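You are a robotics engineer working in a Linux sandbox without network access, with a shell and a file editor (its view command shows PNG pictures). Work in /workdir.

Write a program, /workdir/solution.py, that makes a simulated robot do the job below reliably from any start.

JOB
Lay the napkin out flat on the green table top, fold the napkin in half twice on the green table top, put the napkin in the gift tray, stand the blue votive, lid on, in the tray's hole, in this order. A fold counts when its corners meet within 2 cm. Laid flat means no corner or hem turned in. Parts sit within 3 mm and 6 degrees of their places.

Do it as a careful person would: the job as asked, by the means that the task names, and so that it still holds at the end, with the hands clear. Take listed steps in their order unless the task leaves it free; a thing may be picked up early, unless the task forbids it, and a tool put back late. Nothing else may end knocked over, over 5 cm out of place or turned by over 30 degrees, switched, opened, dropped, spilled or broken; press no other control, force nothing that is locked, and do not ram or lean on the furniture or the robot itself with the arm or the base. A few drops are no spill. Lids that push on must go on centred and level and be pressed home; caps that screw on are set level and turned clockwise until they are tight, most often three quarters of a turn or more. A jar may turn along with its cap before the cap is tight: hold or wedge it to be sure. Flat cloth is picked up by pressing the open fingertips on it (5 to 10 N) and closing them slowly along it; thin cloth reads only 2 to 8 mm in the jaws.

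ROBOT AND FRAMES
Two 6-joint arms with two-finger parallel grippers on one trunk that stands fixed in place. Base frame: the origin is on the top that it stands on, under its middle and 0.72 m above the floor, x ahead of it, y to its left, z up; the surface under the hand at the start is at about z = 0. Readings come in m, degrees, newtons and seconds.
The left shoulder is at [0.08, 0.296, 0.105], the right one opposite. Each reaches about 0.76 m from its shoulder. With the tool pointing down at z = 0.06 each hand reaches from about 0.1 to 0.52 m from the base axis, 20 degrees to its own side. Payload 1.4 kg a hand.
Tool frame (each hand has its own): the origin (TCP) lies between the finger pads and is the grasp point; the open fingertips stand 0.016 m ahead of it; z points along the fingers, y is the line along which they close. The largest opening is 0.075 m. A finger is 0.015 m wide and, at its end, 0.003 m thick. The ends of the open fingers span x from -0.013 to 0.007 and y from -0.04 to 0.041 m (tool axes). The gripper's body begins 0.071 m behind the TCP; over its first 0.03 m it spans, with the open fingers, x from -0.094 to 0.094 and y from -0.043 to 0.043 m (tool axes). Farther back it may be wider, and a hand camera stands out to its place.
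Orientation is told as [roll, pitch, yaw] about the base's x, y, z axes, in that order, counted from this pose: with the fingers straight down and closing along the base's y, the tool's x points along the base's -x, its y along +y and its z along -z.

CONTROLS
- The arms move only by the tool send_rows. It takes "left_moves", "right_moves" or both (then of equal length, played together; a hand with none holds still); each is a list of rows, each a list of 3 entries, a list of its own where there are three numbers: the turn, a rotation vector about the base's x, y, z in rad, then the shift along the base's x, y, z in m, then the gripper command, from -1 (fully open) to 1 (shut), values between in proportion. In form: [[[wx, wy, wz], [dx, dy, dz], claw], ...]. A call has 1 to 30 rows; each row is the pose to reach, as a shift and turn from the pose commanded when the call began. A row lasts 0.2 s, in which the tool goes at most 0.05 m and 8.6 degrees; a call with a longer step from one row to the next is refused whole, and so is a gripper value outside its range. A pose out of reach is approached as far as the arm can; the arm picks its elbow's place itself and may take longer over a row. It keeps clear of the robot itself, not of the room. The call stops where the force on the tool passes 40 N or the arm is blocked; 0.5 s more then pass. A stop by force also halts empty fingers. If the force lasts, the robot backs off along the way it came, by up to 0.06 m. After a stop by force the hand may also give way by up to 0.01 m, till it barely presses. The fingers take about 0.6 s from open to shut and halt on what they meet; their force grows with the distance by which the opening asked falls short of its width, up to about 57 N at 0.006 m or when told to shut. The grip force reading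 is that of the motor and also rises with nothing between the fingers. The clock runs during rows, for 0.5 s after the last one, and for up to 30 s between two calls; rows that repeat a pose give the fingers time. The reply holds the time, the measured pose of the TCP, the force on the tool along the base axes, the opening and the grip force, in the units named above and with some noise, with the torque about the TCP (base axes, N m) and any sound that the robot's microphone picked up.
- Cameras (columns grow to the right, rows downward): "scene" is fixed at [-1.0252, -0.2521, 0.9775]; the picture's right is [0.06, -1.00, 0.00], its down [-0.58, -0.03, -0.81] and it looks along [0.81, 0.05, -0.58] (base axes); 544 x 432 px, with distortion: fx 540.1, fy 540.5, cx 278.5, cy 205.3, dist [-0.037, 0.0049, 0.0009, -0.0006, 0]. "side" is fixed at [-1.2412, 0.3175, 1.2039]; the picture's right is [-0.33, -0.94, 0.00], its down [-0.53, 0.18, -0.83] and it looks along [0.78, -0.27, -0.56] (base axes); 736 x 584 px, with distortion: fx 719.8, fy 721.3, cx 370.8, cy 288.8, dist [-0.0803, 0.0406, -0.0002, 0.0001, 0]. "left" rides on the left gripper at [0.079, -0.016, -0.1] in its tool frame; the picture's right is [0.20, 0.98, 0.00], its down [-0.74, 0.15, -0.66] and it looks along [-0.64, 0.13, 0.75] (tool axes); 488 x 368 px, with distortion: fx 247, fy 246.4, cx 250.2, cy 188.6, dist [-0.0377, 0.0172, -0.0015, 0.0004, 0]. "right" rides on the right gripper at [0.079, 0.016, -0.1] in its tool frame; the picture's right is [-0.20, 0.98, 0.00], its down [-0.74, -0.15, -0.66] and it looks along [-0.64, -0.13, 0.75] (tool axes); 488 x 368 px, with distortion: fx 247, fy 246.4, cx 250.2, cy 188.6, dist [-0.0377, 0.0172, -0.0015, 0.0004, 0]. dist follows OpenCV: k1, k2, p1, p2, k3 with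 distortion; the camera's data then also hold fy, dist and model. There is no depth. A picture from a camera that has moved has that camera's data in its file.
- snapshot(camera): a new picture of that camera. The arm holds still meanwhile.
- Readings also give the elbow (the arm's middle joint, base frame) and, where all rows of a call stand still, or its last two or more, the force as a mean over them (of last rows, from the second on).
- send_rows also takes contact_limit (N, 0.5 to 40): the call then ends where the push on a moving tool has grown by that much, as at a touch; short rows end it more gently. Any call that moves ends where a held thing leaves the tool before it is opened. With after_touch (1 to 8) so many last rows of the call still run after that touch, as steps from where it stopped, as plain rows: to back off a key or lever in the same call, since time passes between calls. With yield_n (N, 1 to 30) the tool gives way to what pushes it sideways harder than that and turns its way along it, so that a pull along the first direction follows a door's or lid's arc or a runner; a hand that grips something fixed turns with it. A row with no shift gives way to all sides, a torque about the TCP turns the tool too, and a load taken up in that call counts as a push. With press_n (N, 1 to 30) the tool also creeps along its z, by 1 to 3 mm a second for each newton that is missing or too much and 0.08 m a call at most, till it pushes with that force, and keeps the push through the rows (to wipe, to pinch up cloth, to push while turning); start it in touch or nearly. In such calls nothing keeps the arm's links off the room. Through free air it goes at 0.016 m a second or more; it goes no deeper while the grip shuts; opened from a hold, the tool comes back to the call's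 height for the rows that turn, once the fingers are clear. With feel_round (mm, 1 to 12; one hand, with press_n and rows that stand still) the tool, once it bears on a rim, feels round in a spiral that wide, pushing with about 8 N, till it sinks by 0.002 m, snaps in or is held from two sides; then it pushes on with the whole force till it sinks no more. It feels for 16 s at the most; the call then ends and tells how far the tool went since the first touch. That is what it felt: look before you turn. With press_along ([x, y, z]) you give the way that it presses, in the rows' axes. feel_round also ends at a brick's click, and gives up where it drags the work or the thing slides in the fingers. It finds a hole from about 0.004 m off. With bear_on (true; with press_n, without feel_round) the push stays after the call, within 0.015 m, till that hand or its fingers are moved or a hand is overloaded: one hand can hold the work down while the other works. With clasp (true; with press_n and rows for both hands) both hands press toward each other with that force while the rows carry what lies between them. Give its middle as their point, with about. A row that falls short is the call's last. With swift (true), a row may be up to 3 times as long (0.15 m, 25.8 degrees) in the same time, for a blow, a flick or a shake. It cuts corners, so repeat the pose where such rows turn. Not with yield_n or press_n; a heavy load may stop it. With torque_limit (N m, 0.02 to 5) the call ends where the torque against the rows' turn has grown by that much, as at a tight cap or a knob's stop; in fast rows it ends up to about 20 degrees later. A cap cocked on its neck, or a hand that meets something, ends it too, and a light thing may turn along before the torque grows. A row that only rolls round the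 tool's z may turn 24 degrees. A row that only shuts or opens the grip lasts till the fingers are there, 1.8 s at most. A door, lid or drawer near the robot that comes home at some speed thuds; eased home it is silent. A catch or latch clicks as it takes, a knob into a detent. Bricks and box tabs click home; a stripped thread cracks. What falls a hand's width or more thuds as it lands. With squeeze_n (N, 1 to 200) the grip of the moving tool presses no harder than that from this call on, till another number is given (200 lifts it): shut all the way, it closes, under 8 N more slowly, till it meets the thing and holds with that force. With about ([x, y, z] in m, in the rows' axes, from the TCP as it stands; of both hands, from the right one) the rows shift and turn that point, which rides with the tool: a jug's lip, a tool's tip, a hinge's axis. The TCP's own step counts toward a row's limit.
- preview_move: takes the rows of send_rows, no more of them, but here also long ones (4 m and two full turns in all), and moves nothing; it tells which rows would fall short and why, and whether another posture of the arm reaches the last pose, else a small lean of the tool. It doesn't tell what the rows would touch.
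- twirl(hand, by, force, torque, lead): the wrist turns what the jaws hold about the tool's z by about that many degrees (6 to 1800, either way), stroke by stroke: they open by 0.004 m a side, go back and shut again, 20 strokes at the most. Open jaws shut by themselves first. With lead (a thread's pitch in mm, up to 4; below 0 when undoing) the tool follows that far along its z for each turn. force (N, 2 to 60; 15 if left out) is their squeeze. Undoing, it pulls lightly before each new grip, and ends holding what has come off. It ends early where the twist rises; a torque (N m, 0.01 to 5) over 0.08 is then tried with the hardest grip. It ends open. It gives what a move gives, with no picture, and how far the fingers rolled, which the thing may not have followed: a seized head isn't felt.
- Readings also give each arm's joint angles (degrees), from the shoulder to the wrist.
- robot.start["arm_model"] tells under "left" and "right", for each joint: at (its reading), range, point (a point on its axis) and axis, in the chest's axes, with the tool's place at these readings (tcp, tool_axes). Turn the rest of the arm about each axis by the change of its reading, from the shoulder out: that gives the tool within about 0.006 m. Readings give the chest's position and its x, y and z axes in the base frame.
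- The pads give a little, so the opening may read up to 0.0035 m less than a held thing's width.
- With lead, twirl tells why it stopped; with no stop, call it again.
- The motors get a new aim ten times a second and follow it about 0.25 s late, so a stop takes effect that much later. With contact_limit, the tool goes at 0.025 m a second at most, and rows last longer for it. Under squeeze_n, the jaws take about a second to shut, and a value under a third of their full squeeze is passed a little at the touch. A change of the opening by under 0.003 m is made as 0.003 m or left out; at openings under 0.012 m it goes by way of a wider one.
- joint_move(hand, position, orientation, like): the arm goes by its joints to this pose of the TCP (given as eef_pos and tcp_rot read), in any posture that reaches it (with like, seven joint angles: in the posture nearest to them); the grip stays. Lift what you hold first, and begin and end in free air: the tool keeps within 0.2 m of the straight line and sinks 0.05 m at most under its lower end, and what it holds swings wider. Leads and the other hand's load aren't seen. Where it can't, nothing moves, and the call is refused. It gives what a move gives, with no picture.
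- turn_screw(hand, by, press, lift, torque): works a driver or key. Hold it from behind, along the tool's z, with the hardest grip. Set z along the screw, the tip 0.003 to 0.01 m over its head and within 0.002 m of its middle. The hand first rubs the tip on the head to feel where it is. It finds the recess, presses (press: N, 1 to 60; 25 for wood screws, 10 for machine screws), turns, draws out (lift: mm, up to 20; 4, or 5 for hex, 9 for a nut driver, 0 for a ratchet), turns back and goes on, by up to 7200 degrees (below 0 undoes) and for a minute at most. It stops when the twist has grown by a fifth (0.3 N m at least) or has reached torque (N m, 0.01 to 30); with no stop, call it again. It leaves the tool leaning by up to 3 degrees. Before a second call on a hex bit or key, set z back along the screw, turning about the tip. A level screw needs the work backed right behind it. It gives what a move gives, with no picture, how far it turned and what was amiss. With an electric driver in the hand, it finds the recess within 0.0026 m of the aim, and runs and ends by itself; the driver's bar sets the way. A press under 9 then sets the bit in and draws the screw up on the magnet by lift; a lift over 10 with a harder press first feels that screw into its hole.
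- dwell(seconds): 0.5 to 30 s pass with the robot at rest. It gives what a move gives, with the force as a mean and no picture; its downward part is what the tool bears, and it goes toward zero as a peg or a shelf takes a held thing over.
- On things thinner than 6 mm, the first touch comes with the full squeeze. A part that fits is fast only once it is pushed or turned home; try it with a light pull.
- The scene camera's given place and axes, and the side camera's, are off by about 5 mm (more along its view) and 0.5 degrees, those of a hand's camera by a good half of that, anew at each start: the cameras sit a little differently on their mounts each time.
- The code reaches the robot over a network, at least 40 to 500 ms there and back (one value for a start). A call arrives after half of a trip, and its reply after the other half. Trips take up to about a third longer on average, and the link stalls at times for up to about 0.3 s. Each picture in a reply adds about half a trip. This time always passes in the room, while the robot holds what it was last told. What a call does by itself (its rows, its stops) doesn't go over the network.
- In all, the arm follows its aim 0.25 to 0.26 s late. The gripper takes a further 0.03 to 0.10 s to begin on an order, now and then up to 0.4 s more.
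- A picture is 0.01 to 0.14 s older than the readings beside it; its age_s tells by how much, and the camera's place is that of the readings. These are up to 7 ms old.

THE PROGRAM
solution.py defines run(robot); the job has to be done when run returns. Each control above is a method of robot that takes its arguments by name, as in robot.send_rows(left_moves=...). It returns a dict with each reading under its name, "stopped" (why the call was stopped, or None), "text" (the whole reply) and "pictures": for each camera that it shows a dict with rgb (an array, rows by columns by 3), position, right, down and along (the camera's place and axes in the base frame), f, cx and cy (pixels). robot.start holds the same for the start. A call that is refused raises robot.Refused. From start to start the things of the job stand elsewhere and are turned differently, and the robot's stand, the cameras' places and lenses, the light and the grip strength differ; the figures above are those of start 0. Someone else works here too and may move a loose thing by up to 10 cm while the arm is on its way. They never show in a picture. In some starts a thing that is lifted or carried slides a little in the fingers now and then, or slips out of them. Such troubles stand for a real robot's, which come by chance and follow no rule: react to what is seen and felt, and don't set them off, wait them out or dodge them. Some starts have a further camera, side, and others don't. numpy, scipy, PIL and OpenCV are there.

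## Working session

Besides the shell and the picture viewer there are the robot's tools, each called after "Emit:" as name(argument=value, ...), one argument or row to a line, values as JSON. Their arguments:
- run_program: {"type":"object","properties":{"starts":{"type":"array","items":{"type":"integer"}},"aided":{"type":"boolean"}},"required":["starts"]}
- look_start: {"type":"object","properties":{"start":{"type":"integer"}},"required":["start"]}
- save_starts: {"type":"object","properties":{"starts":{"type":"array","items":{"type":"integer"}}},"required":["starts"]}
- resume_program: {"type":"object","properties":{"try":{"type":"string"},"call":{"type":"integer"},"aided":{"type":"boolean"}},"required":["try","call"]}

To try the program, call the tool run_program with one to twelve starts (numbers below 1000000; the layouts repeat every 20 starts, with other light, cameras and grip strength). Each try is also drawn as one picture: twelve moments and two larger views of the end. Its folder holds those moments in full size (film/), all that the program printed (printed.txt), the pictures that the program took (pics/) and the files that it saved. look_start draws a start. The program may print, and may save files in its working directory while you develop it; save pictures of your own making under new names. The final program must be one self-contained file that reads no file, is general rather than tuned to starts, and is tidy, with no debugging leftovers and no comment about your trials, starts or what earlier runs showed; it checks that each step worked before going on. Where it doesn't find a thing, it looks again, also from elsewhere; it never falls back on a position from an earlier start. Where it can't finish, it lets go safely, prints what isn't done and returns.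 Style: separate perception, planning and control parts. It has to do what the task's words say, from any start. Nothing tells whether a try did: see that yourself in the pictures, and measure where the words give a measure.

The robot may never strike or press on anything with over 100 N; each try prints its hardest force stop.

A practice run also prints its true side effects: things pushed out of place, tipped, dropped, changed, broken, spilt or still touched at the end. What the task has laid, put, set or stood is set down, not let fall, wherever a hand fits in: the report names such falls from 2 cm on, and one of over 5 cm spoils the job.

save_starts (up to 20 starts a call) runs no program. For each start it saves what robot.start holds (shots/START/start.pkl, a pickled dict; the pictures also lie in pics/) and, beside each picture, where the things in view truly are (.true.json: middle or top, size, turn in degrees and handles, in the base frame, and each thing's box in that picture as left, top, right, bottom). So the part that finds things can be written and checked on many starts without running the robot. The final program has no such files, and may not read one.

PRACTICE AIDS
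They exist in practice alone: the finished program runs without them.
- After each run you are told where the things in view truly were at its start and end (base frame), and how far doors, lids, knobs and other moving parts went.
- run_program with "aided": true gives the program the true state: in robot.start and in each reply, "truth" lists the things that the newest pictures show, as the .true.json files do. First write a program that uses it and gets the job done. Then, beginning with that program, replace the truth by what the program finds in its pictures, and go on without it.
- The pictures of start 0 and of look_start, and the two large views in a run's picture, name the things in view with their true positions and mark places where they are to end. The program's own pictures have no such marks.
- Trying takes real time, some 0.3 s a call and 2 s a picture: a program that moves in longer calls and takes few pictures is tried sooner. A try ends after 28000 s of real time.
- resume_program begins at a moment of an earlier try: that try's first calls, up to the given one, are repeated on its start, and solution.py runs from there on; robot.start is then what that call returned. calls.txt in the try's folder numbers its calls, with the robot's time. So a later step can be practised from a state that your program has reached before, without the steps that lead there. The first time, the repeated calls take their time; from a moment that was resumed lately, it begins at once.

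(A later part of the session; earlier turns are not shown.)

```bash
cd /workdir && ls && wc -l src/*.py && cat src/a_head.py src/p_job.py
```

```text
data
lib
pics
runs
shots
solution.py
src
start0
view
    98 src/a_head.py
   248 src/b_kin.py
   204 src/c_motion.py
    82 src/d_camera.py
    46 src/e_viewplan.py
   106 src/f_colour.py
   123 src/g_calib.py
    58 src/h_eyes.py
   250 src/i_cloth.py
   171 src/i_things.py
   104 src/j_grip.py
   180 src/k_flatplan.py
   109 src/k_foldplan.py
    40 src/k_partplan.py
   190 src/m_hands.py
   144 src/n_parts.py
   139 src/p_job.py
  2292 total
import itertools

import cv2
import numpy as np
from scipy import ndimage
from scipy.spatial.distance import cdist
from scipy.spatial.transform import Rotation

HANDS = ("left", "right")
OTHER = {"left": "right", "right": "left"}
SIGN = {"left": 1, "right": -1}
JOINTS = [0, 1, 3, 4, 5, 6]        # the readings list one more joint, which is fixed
TOOL_DOWN = np.diag([-1.0, 1.0, -1.0])
UP = np.array([0.0, 0.0, 1.0])
TIP = np.array([-0.002, 0.0, 0.016])   # middle of the fingertips, tool frame
FINGER_WIDTH = 0.015
FULL_OPENING = 0.075


class Unfinished(Exception):
    """A step of the job could not be done."""


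def turn(vector):
    return Rotation.from_rotvec(vector).as_matrix()


def turn_vector(matrix):
    return Rotation.from_matrix(matrix).as_rotvec()


def unit(v):
    v = np.asarray(v, float)
    return v / (np.linalg.norm(v) + 1e-12)


def heading(angle):
    return np.array([np.cos(angle), np.sin(angle)])


def bearing(v):
    return float(np.arctan2(v[1], v[0]))


def left_of(v):
    return np.array([-v[1], v[0]])


def crossing(a, along_a, b, along_b):
    return a + along_a * np.linalg.solve(np.c_[along_a, along_b], b - a)[0]


def wrap(angle, period=2 * np.pi):
    return (angle + period / 2) % period - period / 2


def at_height(xy, z):
    return np.array([xy[0], xy[1], z], float)


def tool_axes(yaw, lean=(0.0, 0.0)):
    """Fingers down, turned by yaw, then leant so that they point toward `lean` (its length in rad)."""
    return turn([lean[1], -lean[0], 0.0]) @ turn(UP * yaw) @ TOOL_DOWN


def yaw_of(axes):
    """The yaw of the tool once its lean is taken out."""
    tilt = unit(np.cross(-UP, axes[:, 2])) * np.arccos(np.clip(-axes[2, 2], -1, 1))
    return bearing(-(turn(-tilt) @ axes)[:, 0])


def claw_for(opening):
    return float(np.clip(1.0 - 2.0 * opening / FULL_OPENING, -1.0, 1.0))


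def tip_over(xy, z, axes):
    """Where the middle of the fingertips is when their lowest part is above `xy` at height z."""
    return at_height(xy, z) + axes[:, 0] * np.clip(axes[2, 0] / 0.2, -1, 1) * FINGER_WIDTH / 2


class Pose:
    """Where a thing's underside is and how the thing is turned; `fit` is the share of its outline that was seen there."""

    def __init__(self, place, axes=np.eye(3), fit=0.0):
        self.place, self.axes, self.fit = np.array(place, float), axes, fit

    def at(self, points):
        return self.place + np.asarray(points) @ self.axes.T

    def within(self, frame):
        return Pose(frame.axes.T @ (self.place - frame.place), frame.axes.T @ self.axes, self.fit)

    def carried_by(self, frame):
        return Pose(frame.at(self.place), frame.axes @ self.axes, self.fit)

    @property
    def tilt(self):
        return float(np.arccos(np.clip(self.axes[2, 2], -1, 1)))
class Job:
    """The steps of the job, each checked by looking."""

    ROUNDS, TRIES = 8, 4

    def __init__(self, motion, eyes):
        self.motion, self.eyes = motion, eyes
        self.hands, self.parts = Hands(motion, eyes), Parts(motion, eyes)
        self.tray = self.votive = self.lid = None

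    def survey(self, region):
        """Looks at the napkin, which is expected in that region, until its whole outline has been seen."""
        napkin = ClothMap([0.2, 0.0], 0.4, self.eyes.open_table)
        middle = region[:, 1].mean()
        targets = {h: region[SIGN[h] * (region[:, 1] - middle) > -0.03] for h in HANDS}
        for count in range(4):
            for view in self.eyes.look(targets):
                napkin.add(view)
            rim = napkin.unseen_rim()
            if napkin.area < 0.004:
                targets = {h: disc_points([0.2, SIGN[h] * (0.1 + 0.08 * count)], 0.22) for h in HANDS}
            elif len(rim) < 60:
                break
            else:
                targets = {self.parts.nearest_hand(np.median(rim, axis=0)): rim[::len(rim) // 24]}
        if napkin.area < 0.004:
            raise Unfinished("the napkin was not found")
        return napkin

    def survey_anew(self):
        scene = ClothView(self.eyes.picture("scene"), [0.2, 0.0], 0.4, self.eyes.open_table, z=0.02)
        return self.survey(disc_points(np.median(scene.points[scene.cloth], axis=0) if scene.area > 0.002 else [0.2, 0.0], 0.17))

    @staticmethod
    def lies_flat(napkin):
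        box = napkin.quadrangle()
        sides = np.linalg.norm(box - np.roll(box, 1, 0), axis=1)
        corners = [c.point for c in napkin.corners() if c.score > 0.15]
        return (napkin.area > 0.92 * SIDE ** 2 and np.all(np.abs(sides - SIDE) < 0.016) and len(corners) >= 4
                and cdist(box, corners).min(1).max() < 0.016)

    def flatten(self, napkin):
        tried = []
        for _ in range(self.ROUNDS):
            if self.lies_flat(napkin):
                break
            spread = best_spread(napkin, self.motion.arms, tried)
            streak = None if spread else best_streak(napkin, self.motion.arms, tried)
            if spread and self.hands.spread(spread, napkin):
                napkin, tried = self.survey(spread.region()), [spread.lay.places(min(spread.widest, SIDE))]
            elif streak and self.hands.streak(*streak, napkin):
                napkin, tried = self.survey(disc_points([0.22, 0.0], 0.2)), []
            elif spread or streak:
                tried.append([hold.point for hold in spread.holds] if spread else [streak[1].place])
                napkin = self.survey_anew()
            else:
                raise Unfinished("the napkin is out of reach")
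        return napkin

    def fold(self, plan, napkin):
        fold = plan(napkin.quadrangle())
        done = self.hands.fold(fold, napkin)
        end = fold.lay[-1]
        length = np.linalg.norm(fold.pinches["left"].place - fold.pinches["right"].place) + 0.06
        region = np.array([at_height(end.centre + a * length / 2 * heading(end.line) + b * heading(fold.trail), 0.0)
                           for a in np.linspace(-1, 1, 5) for b in (-0.02, 0.07, 0.16)])
        return done, self.survey(region)

    def find_tray(self):
        self.tray = self.parts.search("tray", lambda view: view.tray(), 0.15, self.tray)[0]

    def see_tray(self, view):
        self.tray = view.tray(self.tray) or view.tray() or self.tray
        return self.tray

    def put_in_tray(self, napkin):
        self.find_tray()
        hand = self.parts.nearest_hand(self.tray.place)
        self.hands.park(OTHER[hand])
        delivery = Delivery(self.motion.arms[hand], napkin.quadrangle(), self.tray)
        if delivery.slide:
            self.hands.slide(hand, delivery, napkin)
            napkin = self.survey(disc_points(delivery.slide_end.point[:2] - 0.065 * heading(delivery.yaw), 0.12))
            self.hands.park(OTHER[hand])
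            delivery = Delivery(self.motion.arms[hand], napkin.quadrangle(), self.tray)
        return self.hands.deliver(hand, delivery, napkin, self.tray, lambda: self.see_tray(self.parts.see(hand)))

    def move_part(self, shape, pose, fin_yaw, target, clear, hover, force, home):
        """Takes the lid or the votive and seats it at the place that `target` tells, from a picture or from memory.
        Returns whether it has been let go there."""
        parts, hand = self.parts, self.parts.nearest_hand(pose.place)
        cost, q = part_grip(self.motion.arms[hand], shape, pose, fin_yaw)
        held = parts.take(hand, shape, pose, q) if np.isfinite(cost) else None
        if held is None:
            return False
        for _ in range(3):
            if parts.carry(hand, shape, held, target(None), clear):
                held, place = parts.lower(hand, shape, held, target, [hover, hover])
                if place is not None and parts.seat(hand, held, place, force, home):
                    parts.let_go(hand, shape)
                    return True
            if not parts.holds(hand, shape):
                break
        parts.set_back(hand, shape, held, pose.place)
        return False

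    def lid_seat(self, view):
        found = view and (view.round_thing_near(VOTIVE, self.votive) or view.round_thing(VOTIVE))
        self.votive = found or self.votive
        return self.votive.place + UP * LID_SEAT if found or not view else None

    def hole_floor(self, view):
        hole = view and view.hole(self.see_tray(view))
        return (hole.place if hole else self.tray.at(HOLE_MIDDLE)) + UP * (TRAY_FLOOR - HOLE_MIDDLE[2])

    def put_lid_on(self):
        parts = self.parts
        for _ in range(self.TRIES):
            self.votive = parts.search("votive", lambda view: view.round_thing(VOTIVE), 0.03, self.votive)[0]
            self.lid, view = parts.search("lid", lambda view: view.round_thing(LID), 0.03, self.lid)
            if self.move_part(LID, self.lid, view.fin_yaw(self.lid), self.lid_seat, 0.088, 0.02, 10, -0.002):
                shut = parts.see(parts.nearest_hand(self.votive.place)).round_thing_near(SHUT_VOTIVE, self.votive)
                if shut:
                    self.votive = shut
                    return
        raise Unfinished("the lid is not on the votive")

    def stand_votive(self):
        parts = self.parts
        for _ in range(self.TRIES):
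            self.find_tray()
            self.votive = parts.search("votive", lambda view: view.round_thing(SHUT_VOTIVE), 0.03, self.votive)[0]
            if self.move_part(SHUT_VOTIVE, self.votive, None, self.hole_floor, 0.058, 0.036, 6, 0.005):
                view = parts.see(parts.nearest_hand(self.tray.place))
                place = self.hole_floor(None)
                standing = view.round_thing_near(SHUT_VOTIVE, Pose(place))
                if standing and np.linalg.norm(standing.place - place) < 0.01:
                    return
        raise Unfinished("the votive does not stand in the tray's hole")
```

```bash
cd /workdir && cat src/m_hands.py
```

```text
class Hands:
    """What the hands do with cloth."""

    PINCH_PRESS, RELEASE_PRESS, SQUEEZE = 7.5, 3, 52
    THINNEST, TIGHT = 0.0004, 0.0045       # openings: with any cloth, and with all layers clamped

    def __init__(self, motion, eyes):
        self.motion, self.eyes = motion, eyes

    def park(self, hand, aside=0.12, roll=0.0):
        """Takes the hand out of the other one's way, to that far outside its own foot."""
        motion, arm = self.motion, self.motion.arms[hand]
        point = at_height(arm.chain.foot + [0.15, SIGN[hand] * aside], 0.15)
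        motion.travel({hand: arm.reach(point, arm.easy_axes(point, arm.facing(point) + roll)[None])[0][0]}, FULL_OPENING)

    def holds_cloth(self, *hands):
        return all(self.THINNEST < self.motion.reading(h, "opening") < 0.02 for h in hands)

    def through(self, stages, **options):
        """Takes both hands through the stages; returns whether they got there with the cloth."""
        return (not self.motion.go({h: [stage[h] for stage in stages] for h in HANDS}, slack=0.06, **options)
                and self.holds_cloth(*HANDS))

    def press(self, moves, force, speed=0.18, **options):
        """Sets the fingers on the table just below them and plays the moves, keeping up their push."""
        motion = self.motion
        paths = motion.plan(moves, speed, least_rows=3)[0]
        motion.play({h: [(motion.aimed_joints(h), motion.opening[h])] * 5 + path for h, path in paths.items()},
                    rest=1, press_n=force, press_along=[0, 0, -1], **options)

    def hover(self, pinches):
        """Brings the open hands above their pinches."""
        postures, neighbour = {}, None
        for hand, pinch in pinches.items():
            arm = self.motion.arms[hand]
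            q, reached = arm.reach(at_height(pinch.place, 0.004), pinch.axes[None])
            postures[hand], miss = arm.follow(at_height(pinch.place, 0.07), pinch.axes, q[0], neighbour)
            neighbour = arm.balls(postures[hand])
            if not reached[0] or miss > 0.02:
                return False
        return not self.motion.travel(postures, FULL_OPENING, floor=0.06)

    def look_again(self, hand, pinch, napkin):
        """Aims the pinch anew from close by. Returns whether the cloth is still where it was."""
        view = self.eyes.picture(hand)
        if pinch.corner:
            corners = ClothView(view, pinch.corner.point, 0.08, self.eyes.open_table).corners()
            offsets = [c.point - pinch.corner.point for c in corners if c.score > 0.6 * pinch.corner.score]
            offset = min(offsets, key=np.linalg.norm, default=np.ones(2))
            if np.linalg.norm(offset) < 0.012:
                pinch.place = pinch.place + offset
                return True
        return not napkin.has_moved(view, 0.018 if napkin.area < 0.8 * SIDE ** 2 else 0.007)

    def come_down(self, pinches, napkin):
        """Brings the open fingers down onto the cloth. With a map of the napkin, the hands look first."""
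        if not self.hover(pinches) or napkin and not all(self.look_again(h, p, napkin) for h, p in pinches.items()):
            return False
        return self.touch_down(pinches)

    def touch_down(self, pinches):
        return not self.motion.go({h: [Move(tip_over(p.place, z, p.axes), p.axes, p.opening) for z in (0.02, 0.006)]
                                   for h, p in pinches.items()}, speed=0.12, least_rows=2)

    def pinch(self, pinches, napkin=None):
        """Pinches up the cloth; returns whether all the hands hold it. A hand that comes up empty tries again."""
        motion = self.motion
        down = self.come_down(pinches, napkin)
        for tries_left in (2, 1, 0):
            if not down:
                break
            self.press({h: [Move(motion.aim(h)[0] + at_height(p.gather, 0.0) * share, opening=p.opening * (1 - share))
                            for share in (0.5, 1.0)] for h, p in pinches.items()}, self.PINCH_PRESS, squeeze_n=self.SQUEEZE)
            pinches = {h: p.bolder() for h, p in pinches.items() if not self.holds_cloth(h)}
            if not pinches:
                return True
            if tries_left:
                motion.go({h: Move(motion.aim(h)[0] + UP * 0.018, opening=0.02) for h in pinches}, least_rows=3)
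                down = self.touch_down(pinches)
        return False

    def unpinch(self, pinches, wider=0.014):
        """Undoes pinches on the table, the fingers wiping the cloth back to where they took it from."""
        motion = self.motion
        self.press({h: [Move(motion.aim(h)[0] - at_height(p.gather, 0.0) * share * (1 + wider / p.opening),
                             opening=(p.opening + wider) * share) for share in (0.4, 0.7, 1.0)] for h, p in pinches.items()},
                   self.RELEASE_PRESS)

    def put_down(self, pinches):
        """Lowers whatever the hands hold to the table and lets go."""
        motion = self.motion
        shut = {h: p for h, p in pinches.items() if motion.opening[h] < 0.02}
        aims = {h: motion.aim(h) for h in shut}
        if any(point[2] > 0.02 for point, _ in aims.values()):
            middle = np.mean([point for point, _ in aims.values()], axis=0)
            shift = np.array([np.clip(middle[0] - middle[2], 0.14, 0.28) - middle[0], 0.0])
            motion.go({h: Move.easy(motion.arms[h], at_height(point[:2] + shift, 0.012), yaw_of(axes)) for h, (point, axes) in aims.items()},
                      slack=0.06)
            motion.go({h: Move(opening=Hold.OPENING) for h in shut}, least_rows=3)
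        elif shut:
            self.unpinch(shut, wider=0.004)

    def draw_out(self, hand):
        """Hangs the cloth from the one hand that holds it, draws it across the middle of the table and lets go."""
        motion, (point, axes) = self.motion, self.motion.aim(hand)
        way = [at_height(point, max(point[2], 0.12))]
        way += [[0.22, SIGN[hand] * y, z] for y, z in ((-0.14, 0.4), (0.0, 0.2), (0.13, 0.04), (0.17, 0.012))]
        if motion.go({hand: [Move.easy(motion.arms[hand], place, yaw_of(axes)) for place in way]}, speed=0.22, slack=0.06):
            return False
        return not motion.go({hand: Move(opening=Hold.OPENING)}, least_rows=3)

    def streak(self, hand, pinch, napkin):
        """Draws the cloth out from one pinch."""
        self.park(OTHER[hand])
        done = self.pinch({hand: pinch}, napkin) and self.draw_out(hand)
        self.put_down({hand: pinch})
        return done

    def spread(self, spread, napkin):
        """Hangs the cloth from two pinches, draws it taut and lays it down. If a hand loses it, the other draws it out."""
        if self.pinch(spread.carry.take, napkin):
            hang = Hang(spread, self.motion.arms, {h: self.motion.aim(h) for h in HANDS})
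            if self.hang_up(hang) and self.lay_down(hang):
                self.unpinch(spread.carry.lay)
                return True
            for hand in HANDS:
                if self.holds_cloth(hand) and not self.holds_cloth(OTHER[hand]) and self.motion.aim(hand)[0][2] > 0.06:
                    self.park(OTHER[hand])
                    self.draw_out(hand)
        self.put_down(spread.carry.take)
        return False

    def gap(self):
        return float(np.linalg.norm((self.motion.tip("left")[0] - self.motion.tip("right")[0])[:2]))

    def hang_up(self, hang):
        """Lifts the cloth and draws it taut; returns whether it hangs so."""
        if not self.through(hang.lift(), speed=0.2):
            return False
        self.through([hang.stretched()], contact_limit=7)
        hang.gap = np.clip(self.gap() - 0.003, hang.gap, hang.widest)
        return self.holds_cloth(*HANDS)

    def lay_down(self, hang):
        """Shakes the cloth out, lets it come to rest and lays it down."""
        stages, speeds = zip(*hang.lay())
        return (self.through(hang.shake() + [hang.ready()], speed=[0.5] * 6 + [0.15], rest=5)
                and self.through(stages, speed=speeds))

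    def pinch_in_turn(self, fold, napkin):
        """For pinches too close for two upright hands: the right hand goes first and stays tilted out of the way."""
        motion, tilted = self.motion, Abreast(fold.centre, fold.line, 0.0, -2, 42, fold.inward).axes("right")
        self.park("left", aside=-0.02, roll=-1.6)
        if not self.pinch({"right": fold.pinches["right"]}, napkin):
            return False
        place = motion.aim("right")[0]
        motion.go({"right": [Move(at_height(place, 0.007)), Move(at_height(place, 0.014), tilted)]})
        return self.holds_cloth("right") and self.pinch({"left": fold.pinches["left"]})

    def fold(self, fold, napkin):
        """Makes the fold; returns whether the cloth was held till it lay on the table."""
        motion = self.motion
        if self.pinch_in_turn(fold, napkin) if fold.inward else self.pinch(fold.pinches, napkin):
            lift, lay = ([{h: stage.move(h, fold.gap) for h in HANDS} for stage in stages] for stages in (fold.lift, fold.lay))
            if self.through(lift, speed=0.13, rest=2) and self.through(lay, speed=fold.FLICK_SPEEDS):
                back = at_height(-heading(fold.trail), 0.0)
                motion.go({h: Move(motion.aim(h)[0] + 0.012 * back, opening=0.025) for h in HANDS}, least_rows=4)
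                motion.go({h: [Move(motion.aim(h)[0] + 0.025 * back + UP * z) for z in (0.003, 0.06)] for h in HANDS}, speed=0.1)
                return True
        self.put_down(fold.pinches)
        return False

    def slide(self, hand, delivery, napkin):
        """Draws the folded napkin along the table under the fingertips."""
        if self.come_down({hand: delivery.slide}, napkin):
            end = delivery.slide_end
            self.press({hand: Move(at_height(end.point, self.motion.aim(hand)[0][2]), end.axes)}, self.RELEASE_PRESS, speed=0.07)

    def deliver(self, hand, delivery, napkin, tray, find_tray):
        """Draws the folded napkin into the tray, which `find_tray` finds again on the way."""
        motion = self.motion
        if self.pinch({hand: delivery.pinch}, napkin) and not motion.go({hand: delivery.approach(tray)}, speed=0.15, rest=1):
            tray = find_tray()
            if self.holds_cloth(hand) and not motion.go({hand: delivery.entry(tray)}, speed=0.15):
                turned = yaw_of(motion.aim(hand)[1]) - delivery.yaw
                gather = turn(UP * turned)[:2, :2] @ delivery.pinch.gather
                self.unpinch({hand: Pinch(motion.aim(hand)[0], None, delivery.OPENING, gather)}, wider=0.004)
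                return True
        self.put_down({hand: delivery.pinch})
        return False
```

```bash
cd /workdir && cat src/j_grip.py src/k_flatplan.py
```

```text
YAWS = np.radians(np.arange(0, 360, 15))


class Pinch:
    """How a hand pinches up cloth: it comes down at `place` and shifts by `gather` while it shuts.
    `corner` is the corner of the cloth that it is aimed at, if any."""

    def __init__(self, place, axes, opening, gather=(0.0, 0.0), corner=None):
        self.place, self.axes, self.opening = np.array(place[:2]), axes, opening
        self.gather, self.corner = np.array(gather), corner

    def bolder(self):
        """The same pinch, wider and farther into the cloth."""
        return Pinch(self.place + 0.3 * self.gather, self.axes, self.opening + 0.007, self.gather)


class Hold:
    """A place to pinch the cloth: the point where two edges meet, and the direction half way between them.
    The cloth will be pulled taut from there along `line`; `care` tells how much it matters to close along that."""

    OPENING = 0.036

    def __init__(self, point, inward, line, care=0.0, margin=0.014, corner=None):
        self.point, self.inward, self.line = np.array(point[:2]), inward, line
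        self.care, self.margin, self.corner = care, margin, corner
        self.normals = np.array([heading(inward - np.pi / 4), heading(inward + np.pi / 4)])

    @classmethod
    def at_corner(cls, corner, side):
        return cls(corner.point, bearing(corner.inward), bearing(corner.sides[side]), 2.5, 0.009, corner)

    def moved(self, point, angle):
        return Hold(point, self.inward + angle, self.line + angle, 0.0, self.margin)

    def gather(self, yaw):
        """How the hand moves while it shuts, so that neither finger pulls at the rest of the cloth."""
        closing = np.stack([-np.sin(yaw), np.cos(yaw)], -1)
        return self.OPENING / 2 * np.abs(closing @ self.normals.T) @ self.normals

    def open_place(self, yaw):
        return self.point + self.margin * self.normals.sum(0) + self.gather(yaw)

    def pinch(self, axes):
        yaw = yaw_of(axes)
        return Pinch(self.open_place(yaw), axes, self.OPENING, self.gather(yaw), self.corner)


class Grips:
    """The postures in which a hand has both fingertips on the table at a hold, cheapest first."""

    LEANS = np.radians([0, 8, -8, 16, -16, 24, -24, 31, -31, 38, -38, 45, -45])
    OFF_FOOT = 0.163

    def __init__(self, arm, hold):
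        self.yaws = YAWS + hold.line
        index, leans = (x.ravel() for x in np.meshgrid(np.arange(len(YAWS)), self.LEANS))
        axes = turn(self.yaws[index, None] * UP) @ TOOL_DOWN @ turn(leans[:, None] * [0.0, 1.0, 0.0])
        places = hold.open_place(self.yaws[index])
        q, reached = arm.reach(np.c_[places, np.full(len(index), 0.004)], axes)
        clearance = arm.clearance(q, None)
        costs = (leans / np.radians(28)) ** 2 + hold.care * np.cos(YAWS[index]) ** 2
        costs += 0.3 * (q[:, 5] / np.radians(100)) ** 4 + 40 * np.maximum(0.01 - clearance, 0)
        reached &= np.linalg.norm(places - 0.06 * axes[:, :2, 2] - arm.chain.foot, axis=1) > self.OFF_FOOT
        order = [i for i in np.argsort(costs) if reached[i] and clearance[i] > 0.001]
        self.q, self.axes, self.index, self.costs = q[order], axes[order], index[order], costs[order]


def paired_grips(arms, grips):
    """For each two yaws (left, right): the least cost of grips that leave room between the arms, and these grips."""
    left, right, count = grips["left"], grips["right"], len(YAWS)
    costs, choice = np.full((count, count), np.inf), np.zeros((count, count, 2), int)
    if len(left.q) and len(right.q):
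        radii, a, b = arms["left"].chain.ball_radius, arms["left"].balls(left.q), arms["right"].balls(right.q)
        apart = cdist(a.reshape(-1, 3), b.reshape(-1, 3)).reshape(len(a), len(radii), len(b), len(radii))
        room = (apart - radii[:, None, None] - radii).min((1, 3)) - Arm.NEIGHBOUR_MARGIN - 0.02
        total = np.where(room > 0, left.costs[:, None] + right.costs + 15 * np.maximum(0.02 - room, 0), np.inf)
        i, j = np.unravel_index(np.argsort(-total, axis=None), total.shape)
        costs[left.index[i], right.index[j]], choice[left.index[i], right.index[j]] = total[i, j], np.c_[i, j]
    return costs, choice


class Carry:
    """Pinches that take the cloth at `holds` and lay it down at `goals`, each hand turning with it.
    `cost` is infinite if there are none."""

    TWIST_COST = 0.4        # for a hand that turns one step more or less than the cloth

    def __init__(self, arms, holds, goals):
        self.turns = {h: goals[h].line - holds[h].line for h in HANDS}
        take, lay = ({h: Grips(arms[h], places[h]) for h in HANDS} for places in (holds, goals))
        (take_costs, take_choice), (lay_costs, lay_choice) = paired_grips(arms, take), paired_grips(arms, lay)
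        for axis, hand in enumerate(HANDS):
            start, end = arms[hand].facing(holds[hand].point), arms[hand].facing(goals[hand].point)
            wound_up = np.abs(wrap(take[hand].yaws - start) + self.turns[hand] + start - end) > np.radians(170)
            np.moveaxis(take_costs, axis, 0)[wound_up] = np.inf
        twists = list(itertools.product((0, -1, 1, -2, 2), repeat=2))
        totals = np.array([take_costs + np.roll(lay_costs, np.negative(t), (0, 1)) + self.TWIST_COST * np.dot(t, t)
                           for t in twists])
        twist, *first = np.unravel_index(np.argmin(totals), totals.shape)
        self.cost = float(totals.min())
        if np.isfinite(self.cost):
            last = (np.array(first) + twists[twist]) % len(YAWS)
            self.take = {h: holds[h].pinch(take[h].axes[i]) for h, i in zip(HANDS, take_choice[tuple(first)])}
            self.lay = {h: goals[h].pinch(lay[h].axes[i]) for h, i in zip(HANDS, lay_choice[tuple(last)])}
class Lay:
    """A way to lay the cloth down: the held edge runs along y through `point`, with that share of it on the first
    hold's side, and the rest trails from it away from the robot (`trail` 1) or toward it (-1)."""

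    def __init__(self, point, share, trail, worth=1.0):
        self.point, self.share, self.trail, self.worth = np.array(point), share, trail, worth
        self.line, self.hands = -trail * np.pi / 2, HANDS[::trail]

    def places(self, width):
        return [self.point + (s - self.share) * width * heading(self.line) for s in (0, 1)]


NEAR_LAY, FAR_LAY = Lay([0.064, 0.0], 0.5, 1), Lay([0.34, 0.0], 0.5, -1, 0.6)       # between the mast and the sill
HEAP_LAY = Lay([0.315, 0.0], 0.5, -1, 0.6)
CORNER_LAYS = Lay([0.064, 0.125], 0, 1), Lay([0.064, -0.125], 1, 1)       # the side at the held corner stays in reach


class Spread:
    """Two holds on one edge, the cloth lying to the left of the way from the first to the second. They are at most
    `widest` apart on the cloth, and `whole` if they are surely the edge's ends. `promise` tells what spreading them will do."""

    def __init__(self, holds, widest, promise, lays, whole=False):
        self.holds, self.widest, self.promise, self.lays, self.whole = holds, widest, promise, lays, whole
        self.carry = self.lay = None

    def plan(self, arms):
        """Chooses how to lay the cloth down and how to hold it; returns the worth of that."""
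        line, best = bearing(self.holds[1].point - self.holds[0].point), 0.0
        for lay in self.lays:
            swing = wrap(lay.line - line)
            if abs(swing) < np.radians(115) and lay.worth > best:
                goals = [hold.moved(place, swing + wrap(line + back - hold.line))
                         for hold, place, back in zip(self.holds, lay.places(self.widest), (0.0, np.pi))]
                carry = Carry(arms, dict(zip(lay.hands, self.holds)), dict(zip(lay.hands, goals)))
                worth = lay.worth / (1 + 0.03 * carry.cost)
                if worth > best:
                    best, self.carry, self.lay = worth, carry, lay
        return self.promise * best

    def region(self):
        """Points all over where the cloth will lie."""
        first, second = self.lay.places(min(self.widest, SIDE) + 0.04)
        return np.array([at_height(first + (second - first) * a + [self.lay.trail * SIDE * b, 0.0], 0.0)
                         for a in np.linspace(0, 1, 5) for b in np.linspace(0, 1, 5) if a in (0, 1) or b in (0, 0.5, 1)])


class Hang:
    """The way of the two hands that hold a spread, from their `aims` on the table up and down again."""

    FARTHEST = 0.38        # hanging cloth stays in front of the sill

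    def __init__(self, spread, arms, aims):
        self.arms, self.carry, self.trail = arms, spread.carry, np.array([spread.lay.trail, 0.0])
        self.points, self.yaws = {h: aims[h][0] for h in HANDS}, {h: yaw_of(aims[h][1]) for h in HANDS}
        left, right = (self.carry.lay[h].place + self.carry.lay[h].gather for h in HANDS)
        self.taken, self.laid, self.end = (self.points["left"] - self.points["right"])[:2], left - right, (left + right) / 2
        self.widest = np.linalg.norm(self.laid) + 0.028
        self.gap = min(np.linalg.norm(self.taken), self.widest)
        self.top = 0.31 if spread.whole else 0.33       # a corner may hang lower than a side is long
        self.over = np.array([0.21, self.end[1]])

    def stage(self, centre, z, gap=None, done=1.0):
        """The hands that share of the way through their turn; one that would be too far swings round the other."""
        gap = gap or self.gap
        across = gap * heading(bearing(self.taken) + done * wrap(bearing(self.laid) - bearing(self.taken)))
        places = {h: centre + SIGN[h] * across / 2 for h in HANDS}
        near, far = sorted(HANDS, key=lambda h: places[h][0])
        places[near][0] = np.clip(places[near][0], 0.07, self.FARTHEST)
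        ahead = min(abs(across[0]), self.FARTHEST - places[near][0])
        places[far] = places[near] + [ahead, SIGN[far] * np.sign(across[1]) * np.sqrt(gap ** 2 - ahead ** 2)]
        back = wrap(bearing(places["left"] - places["right"]) - bearing(across))
        return {h: Move.easy(self.arms[h], at_height(places[h], z), self.yaws[h] + done * self.carry.turns[h] + back) for h in HANDS}

    def lift(self):
        middle = (self.points["left"] + self.points["right"])[:2] / 2
        return [{h: Move(self.points[h] + UP * 0.04) for h in HANDS}, self.stage((2 * middle + self.over) / 3, 0.15, done=0.35),
                self.stage((middle + 2 * self.over) / 3, 0.24, done=0.7), self.stage(self.over, self.top)]

    def stretched(self):
        return self.stage(self.over, self.top, self.widest)

    def shake(self):
        return [self.stage(self.over + [x, 0.0], self.top + z) for x, z in [(0.04, 0.02), (-0.04, 0.0)] * 3]

    def ready(self):
        return self.stage(np.array([0.228 if self.trail[0] > 0 else 0.07, self.end[1]]), self.top)

    def lay(self):
        """Stages and speeds. Toward the wall the hem is tossed out under the sill, so that it is drawn back taut."""
        if self.trail[0] > 0:
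            way = [(0.36, self.top, 0.34), (0.36, self.top - 0.005, 0.17), (0.355, 0.09 + self.top / 2, 0.4)]
        else:
            way = [(0.036, self.top - 0.025, 0.1), (0.08, self.top - 0.06, 0.17)]
        way.append((self.end[0] + 0.044 * self.trail[0], 0.035, 0.17))
        stages = [(self.stage(np.array([x, self.end[1]]), z), speed) for x, z, speed in way]
        lowest = {h: Move(tip_over(self.end + SIGN[h] * self.gap / 2 * unit(self.laid), 0.008, p.axes), p.axes)
                  for h, p in self.carry.lay.items()}
        low = {h: Move(move.point + at_height(0.009 * self.trail, 0.008), move.axes) for h, move in lowest.items()}
        return stages + [(low, 0.17), (lowest, 0.17)]


def hold_at_end(napkin, point, line):
    """A hold where the outline comes to an end, be that a corner or not."""
    points = napkin.points[:, :2]
    return Hold(point, bearing(points[np.linalg.norm(points - point, axis=1) < 0.05].mean(0) - point), line, care=1.0)


def outermost(napkin, direction, line):
    """A hold at the end of the cloth that lies farthest in that direction."""
    return hold_at_end(napkin, napkin.points[np.argmax(napkin.points[:, :2] @ heading(direction)), :2], line)


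def corner_spreads(napkin, corners):
    """Spreads by two corners that may be neighbours: they lay the napkin out."""
    for a, b in itertools.permutations(corners, 2):
        apart, line = np.linalg.norm(b.point - a.point), bearing(b.point - a.point)
        holds = Hold.at_corner(a, 0), Hold.at_corner(b, 1)
        askew = max(abs(wrap(holds[0].line - line)), abs(wrap(holds[1].line - line - np.pi)))
        if not 0.22 < apart < SIDE + 0.02 or askew > np.radians(55):
            continue
        off = np.linalg.norm(napkin.edge_from(a, 0) - b.point, axis=1)
        length = max(np.argmin(off) * TopView.CELL, apart) if off.min(initial=1.0) < 0.01 else max(apart, SIDE - 0.03)
        agree = napkin.squarish or (a.hemmed_side, b.hemmed_side) == ((0, 1) if a.hem == b.hem else (1, 0))
        promise = (a.score * b.score) ** 0.33 * np.interp(SIDE - length, [0.0, 0.035, 0.09], [1.7, 1.1, 0.6])
        promise *= (1.0 if agree else 0.7) * napkin.edge_likeness(a.point, b.point) / (1 + 0.3 * askew)
        yield Spread(holds, SIDE, promise, [NEAR_LAY, FAR_LAY], agree and length > SIDE - 0.03)


def edge_spreads(napkin, corners):
    """Spreads by a corner and the far end of one of its edges: they bare the edge on its other side."""
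    for corner, side in itertools.product(corners, (0, 1)):
        edge, sense = napkin.edge_from(corner, side), 1 - 2 * side
        end = max(edge, key=lambda point: point @ heading(bearing(corner.sides[side]) + 0.1 * sense), default=corner.point)
        apart, line = np.linalg.norm(end - corner.point), bearing(end - corner.point)
        bend = sense * wrap(line - bearing(corner.sides[side]))
        if apart > 0.21 and np.radians(-20) < bend < np.radians(36):
            holds = Hold.at_corner(corner, side), hold_at_end(napkin, end, line + np.pi)
            promise = corner.score ** 0.6 * np.interp(apart, [0.21, 0.28], [0.6, 0.9]) * (1 - (bend / np.radians(55)) ** 2)
            promise *= napkin.edge_likeness(*(corner.point, end)[::sense]) * (0.6 if napkin.squarish else 1.0)
            yield Spread(holds[::sense], SIDE + 0.005, promise, [CORNER_LAYS[side], FAR_LAY])


def blind_spreads(napkin):
    """Spreads by the two ends of a heap: a corner then hangs lowest, and comes to lie open toward the robot."""
    for line in np.radians([90, 70, 110, 50, 130, 30, 150]):
        holds = outermost(napkin, line + np.pi, line), outermost(napkin, line, line + np.pi)
        apart = np.linalg.norm(holds[1].point - holds[0].point)
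        if apart > 0.19:
            promise = (0.4 + 0.5 * min(apart, SIDE)) * np.interp(napkin.area / SIDE ** 2, [0.4, 0.7], [1.0, 0.5])
            yield Spread(holds, SIDE + 0.05, promise, [HEAP_LAY])


def best_spread(napkin, arms, tried):
    """The most promising spread that the arms can make, or None. The pairs of points in `tried` have been of little use."""
    heaped = napkin.area < 0.31 * SIDE ** 2
    corners = [c for c in (napkin.square_corners() if napkin.squarish else napkin.corners()) if c.score > (0.9 if heaped else 0.15)][:6]
    spreads = [*corner_spreads(napkin, corners), *edge_spreads(napkin, corners), *blind_spreads(napkin)]
    for spread in spreads:
        points = [hold.point for hold in spread.holds]
        spread.promise *= 0.6 ** sum(cdist(points, pair).min(1).max() < 0.05 for pair in tried)
    best, best_worth = None, 0.08
    for spread in sorted(spreads, key=lambda s: -s.promise):
        if spread.promise > best_worth:
            worth = spread.plan(arms)
            if worth > best_worth:
                best, best_worth = spread, worth
    return best


def best_streak(napkin, arms, tried):
    """The hand and the pinch for picking the cloth up by one end, or None."""
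    options = []
    for direction, (hand, arm) in itertools.product(YAWS[::3], arms.items()):
        hold = outermost(napkin, direction, direction + np.pi)
        grips = Grips(arm, hold)
        if len(grips.q):
            stale = sum(cdist([hold.point], pair).min() < 0.05 for pair in tried)
            outlying = np.linalg.norm(hold.point - napkin.points[:, :2].mean(0))
            options.append((0.2 * grips.costs[0] + stale - 5 * outlying, hand, hold.pinch(grips.axes[0])))
    return min(options, key=lambda option: option[0])[1:] if options else None
```

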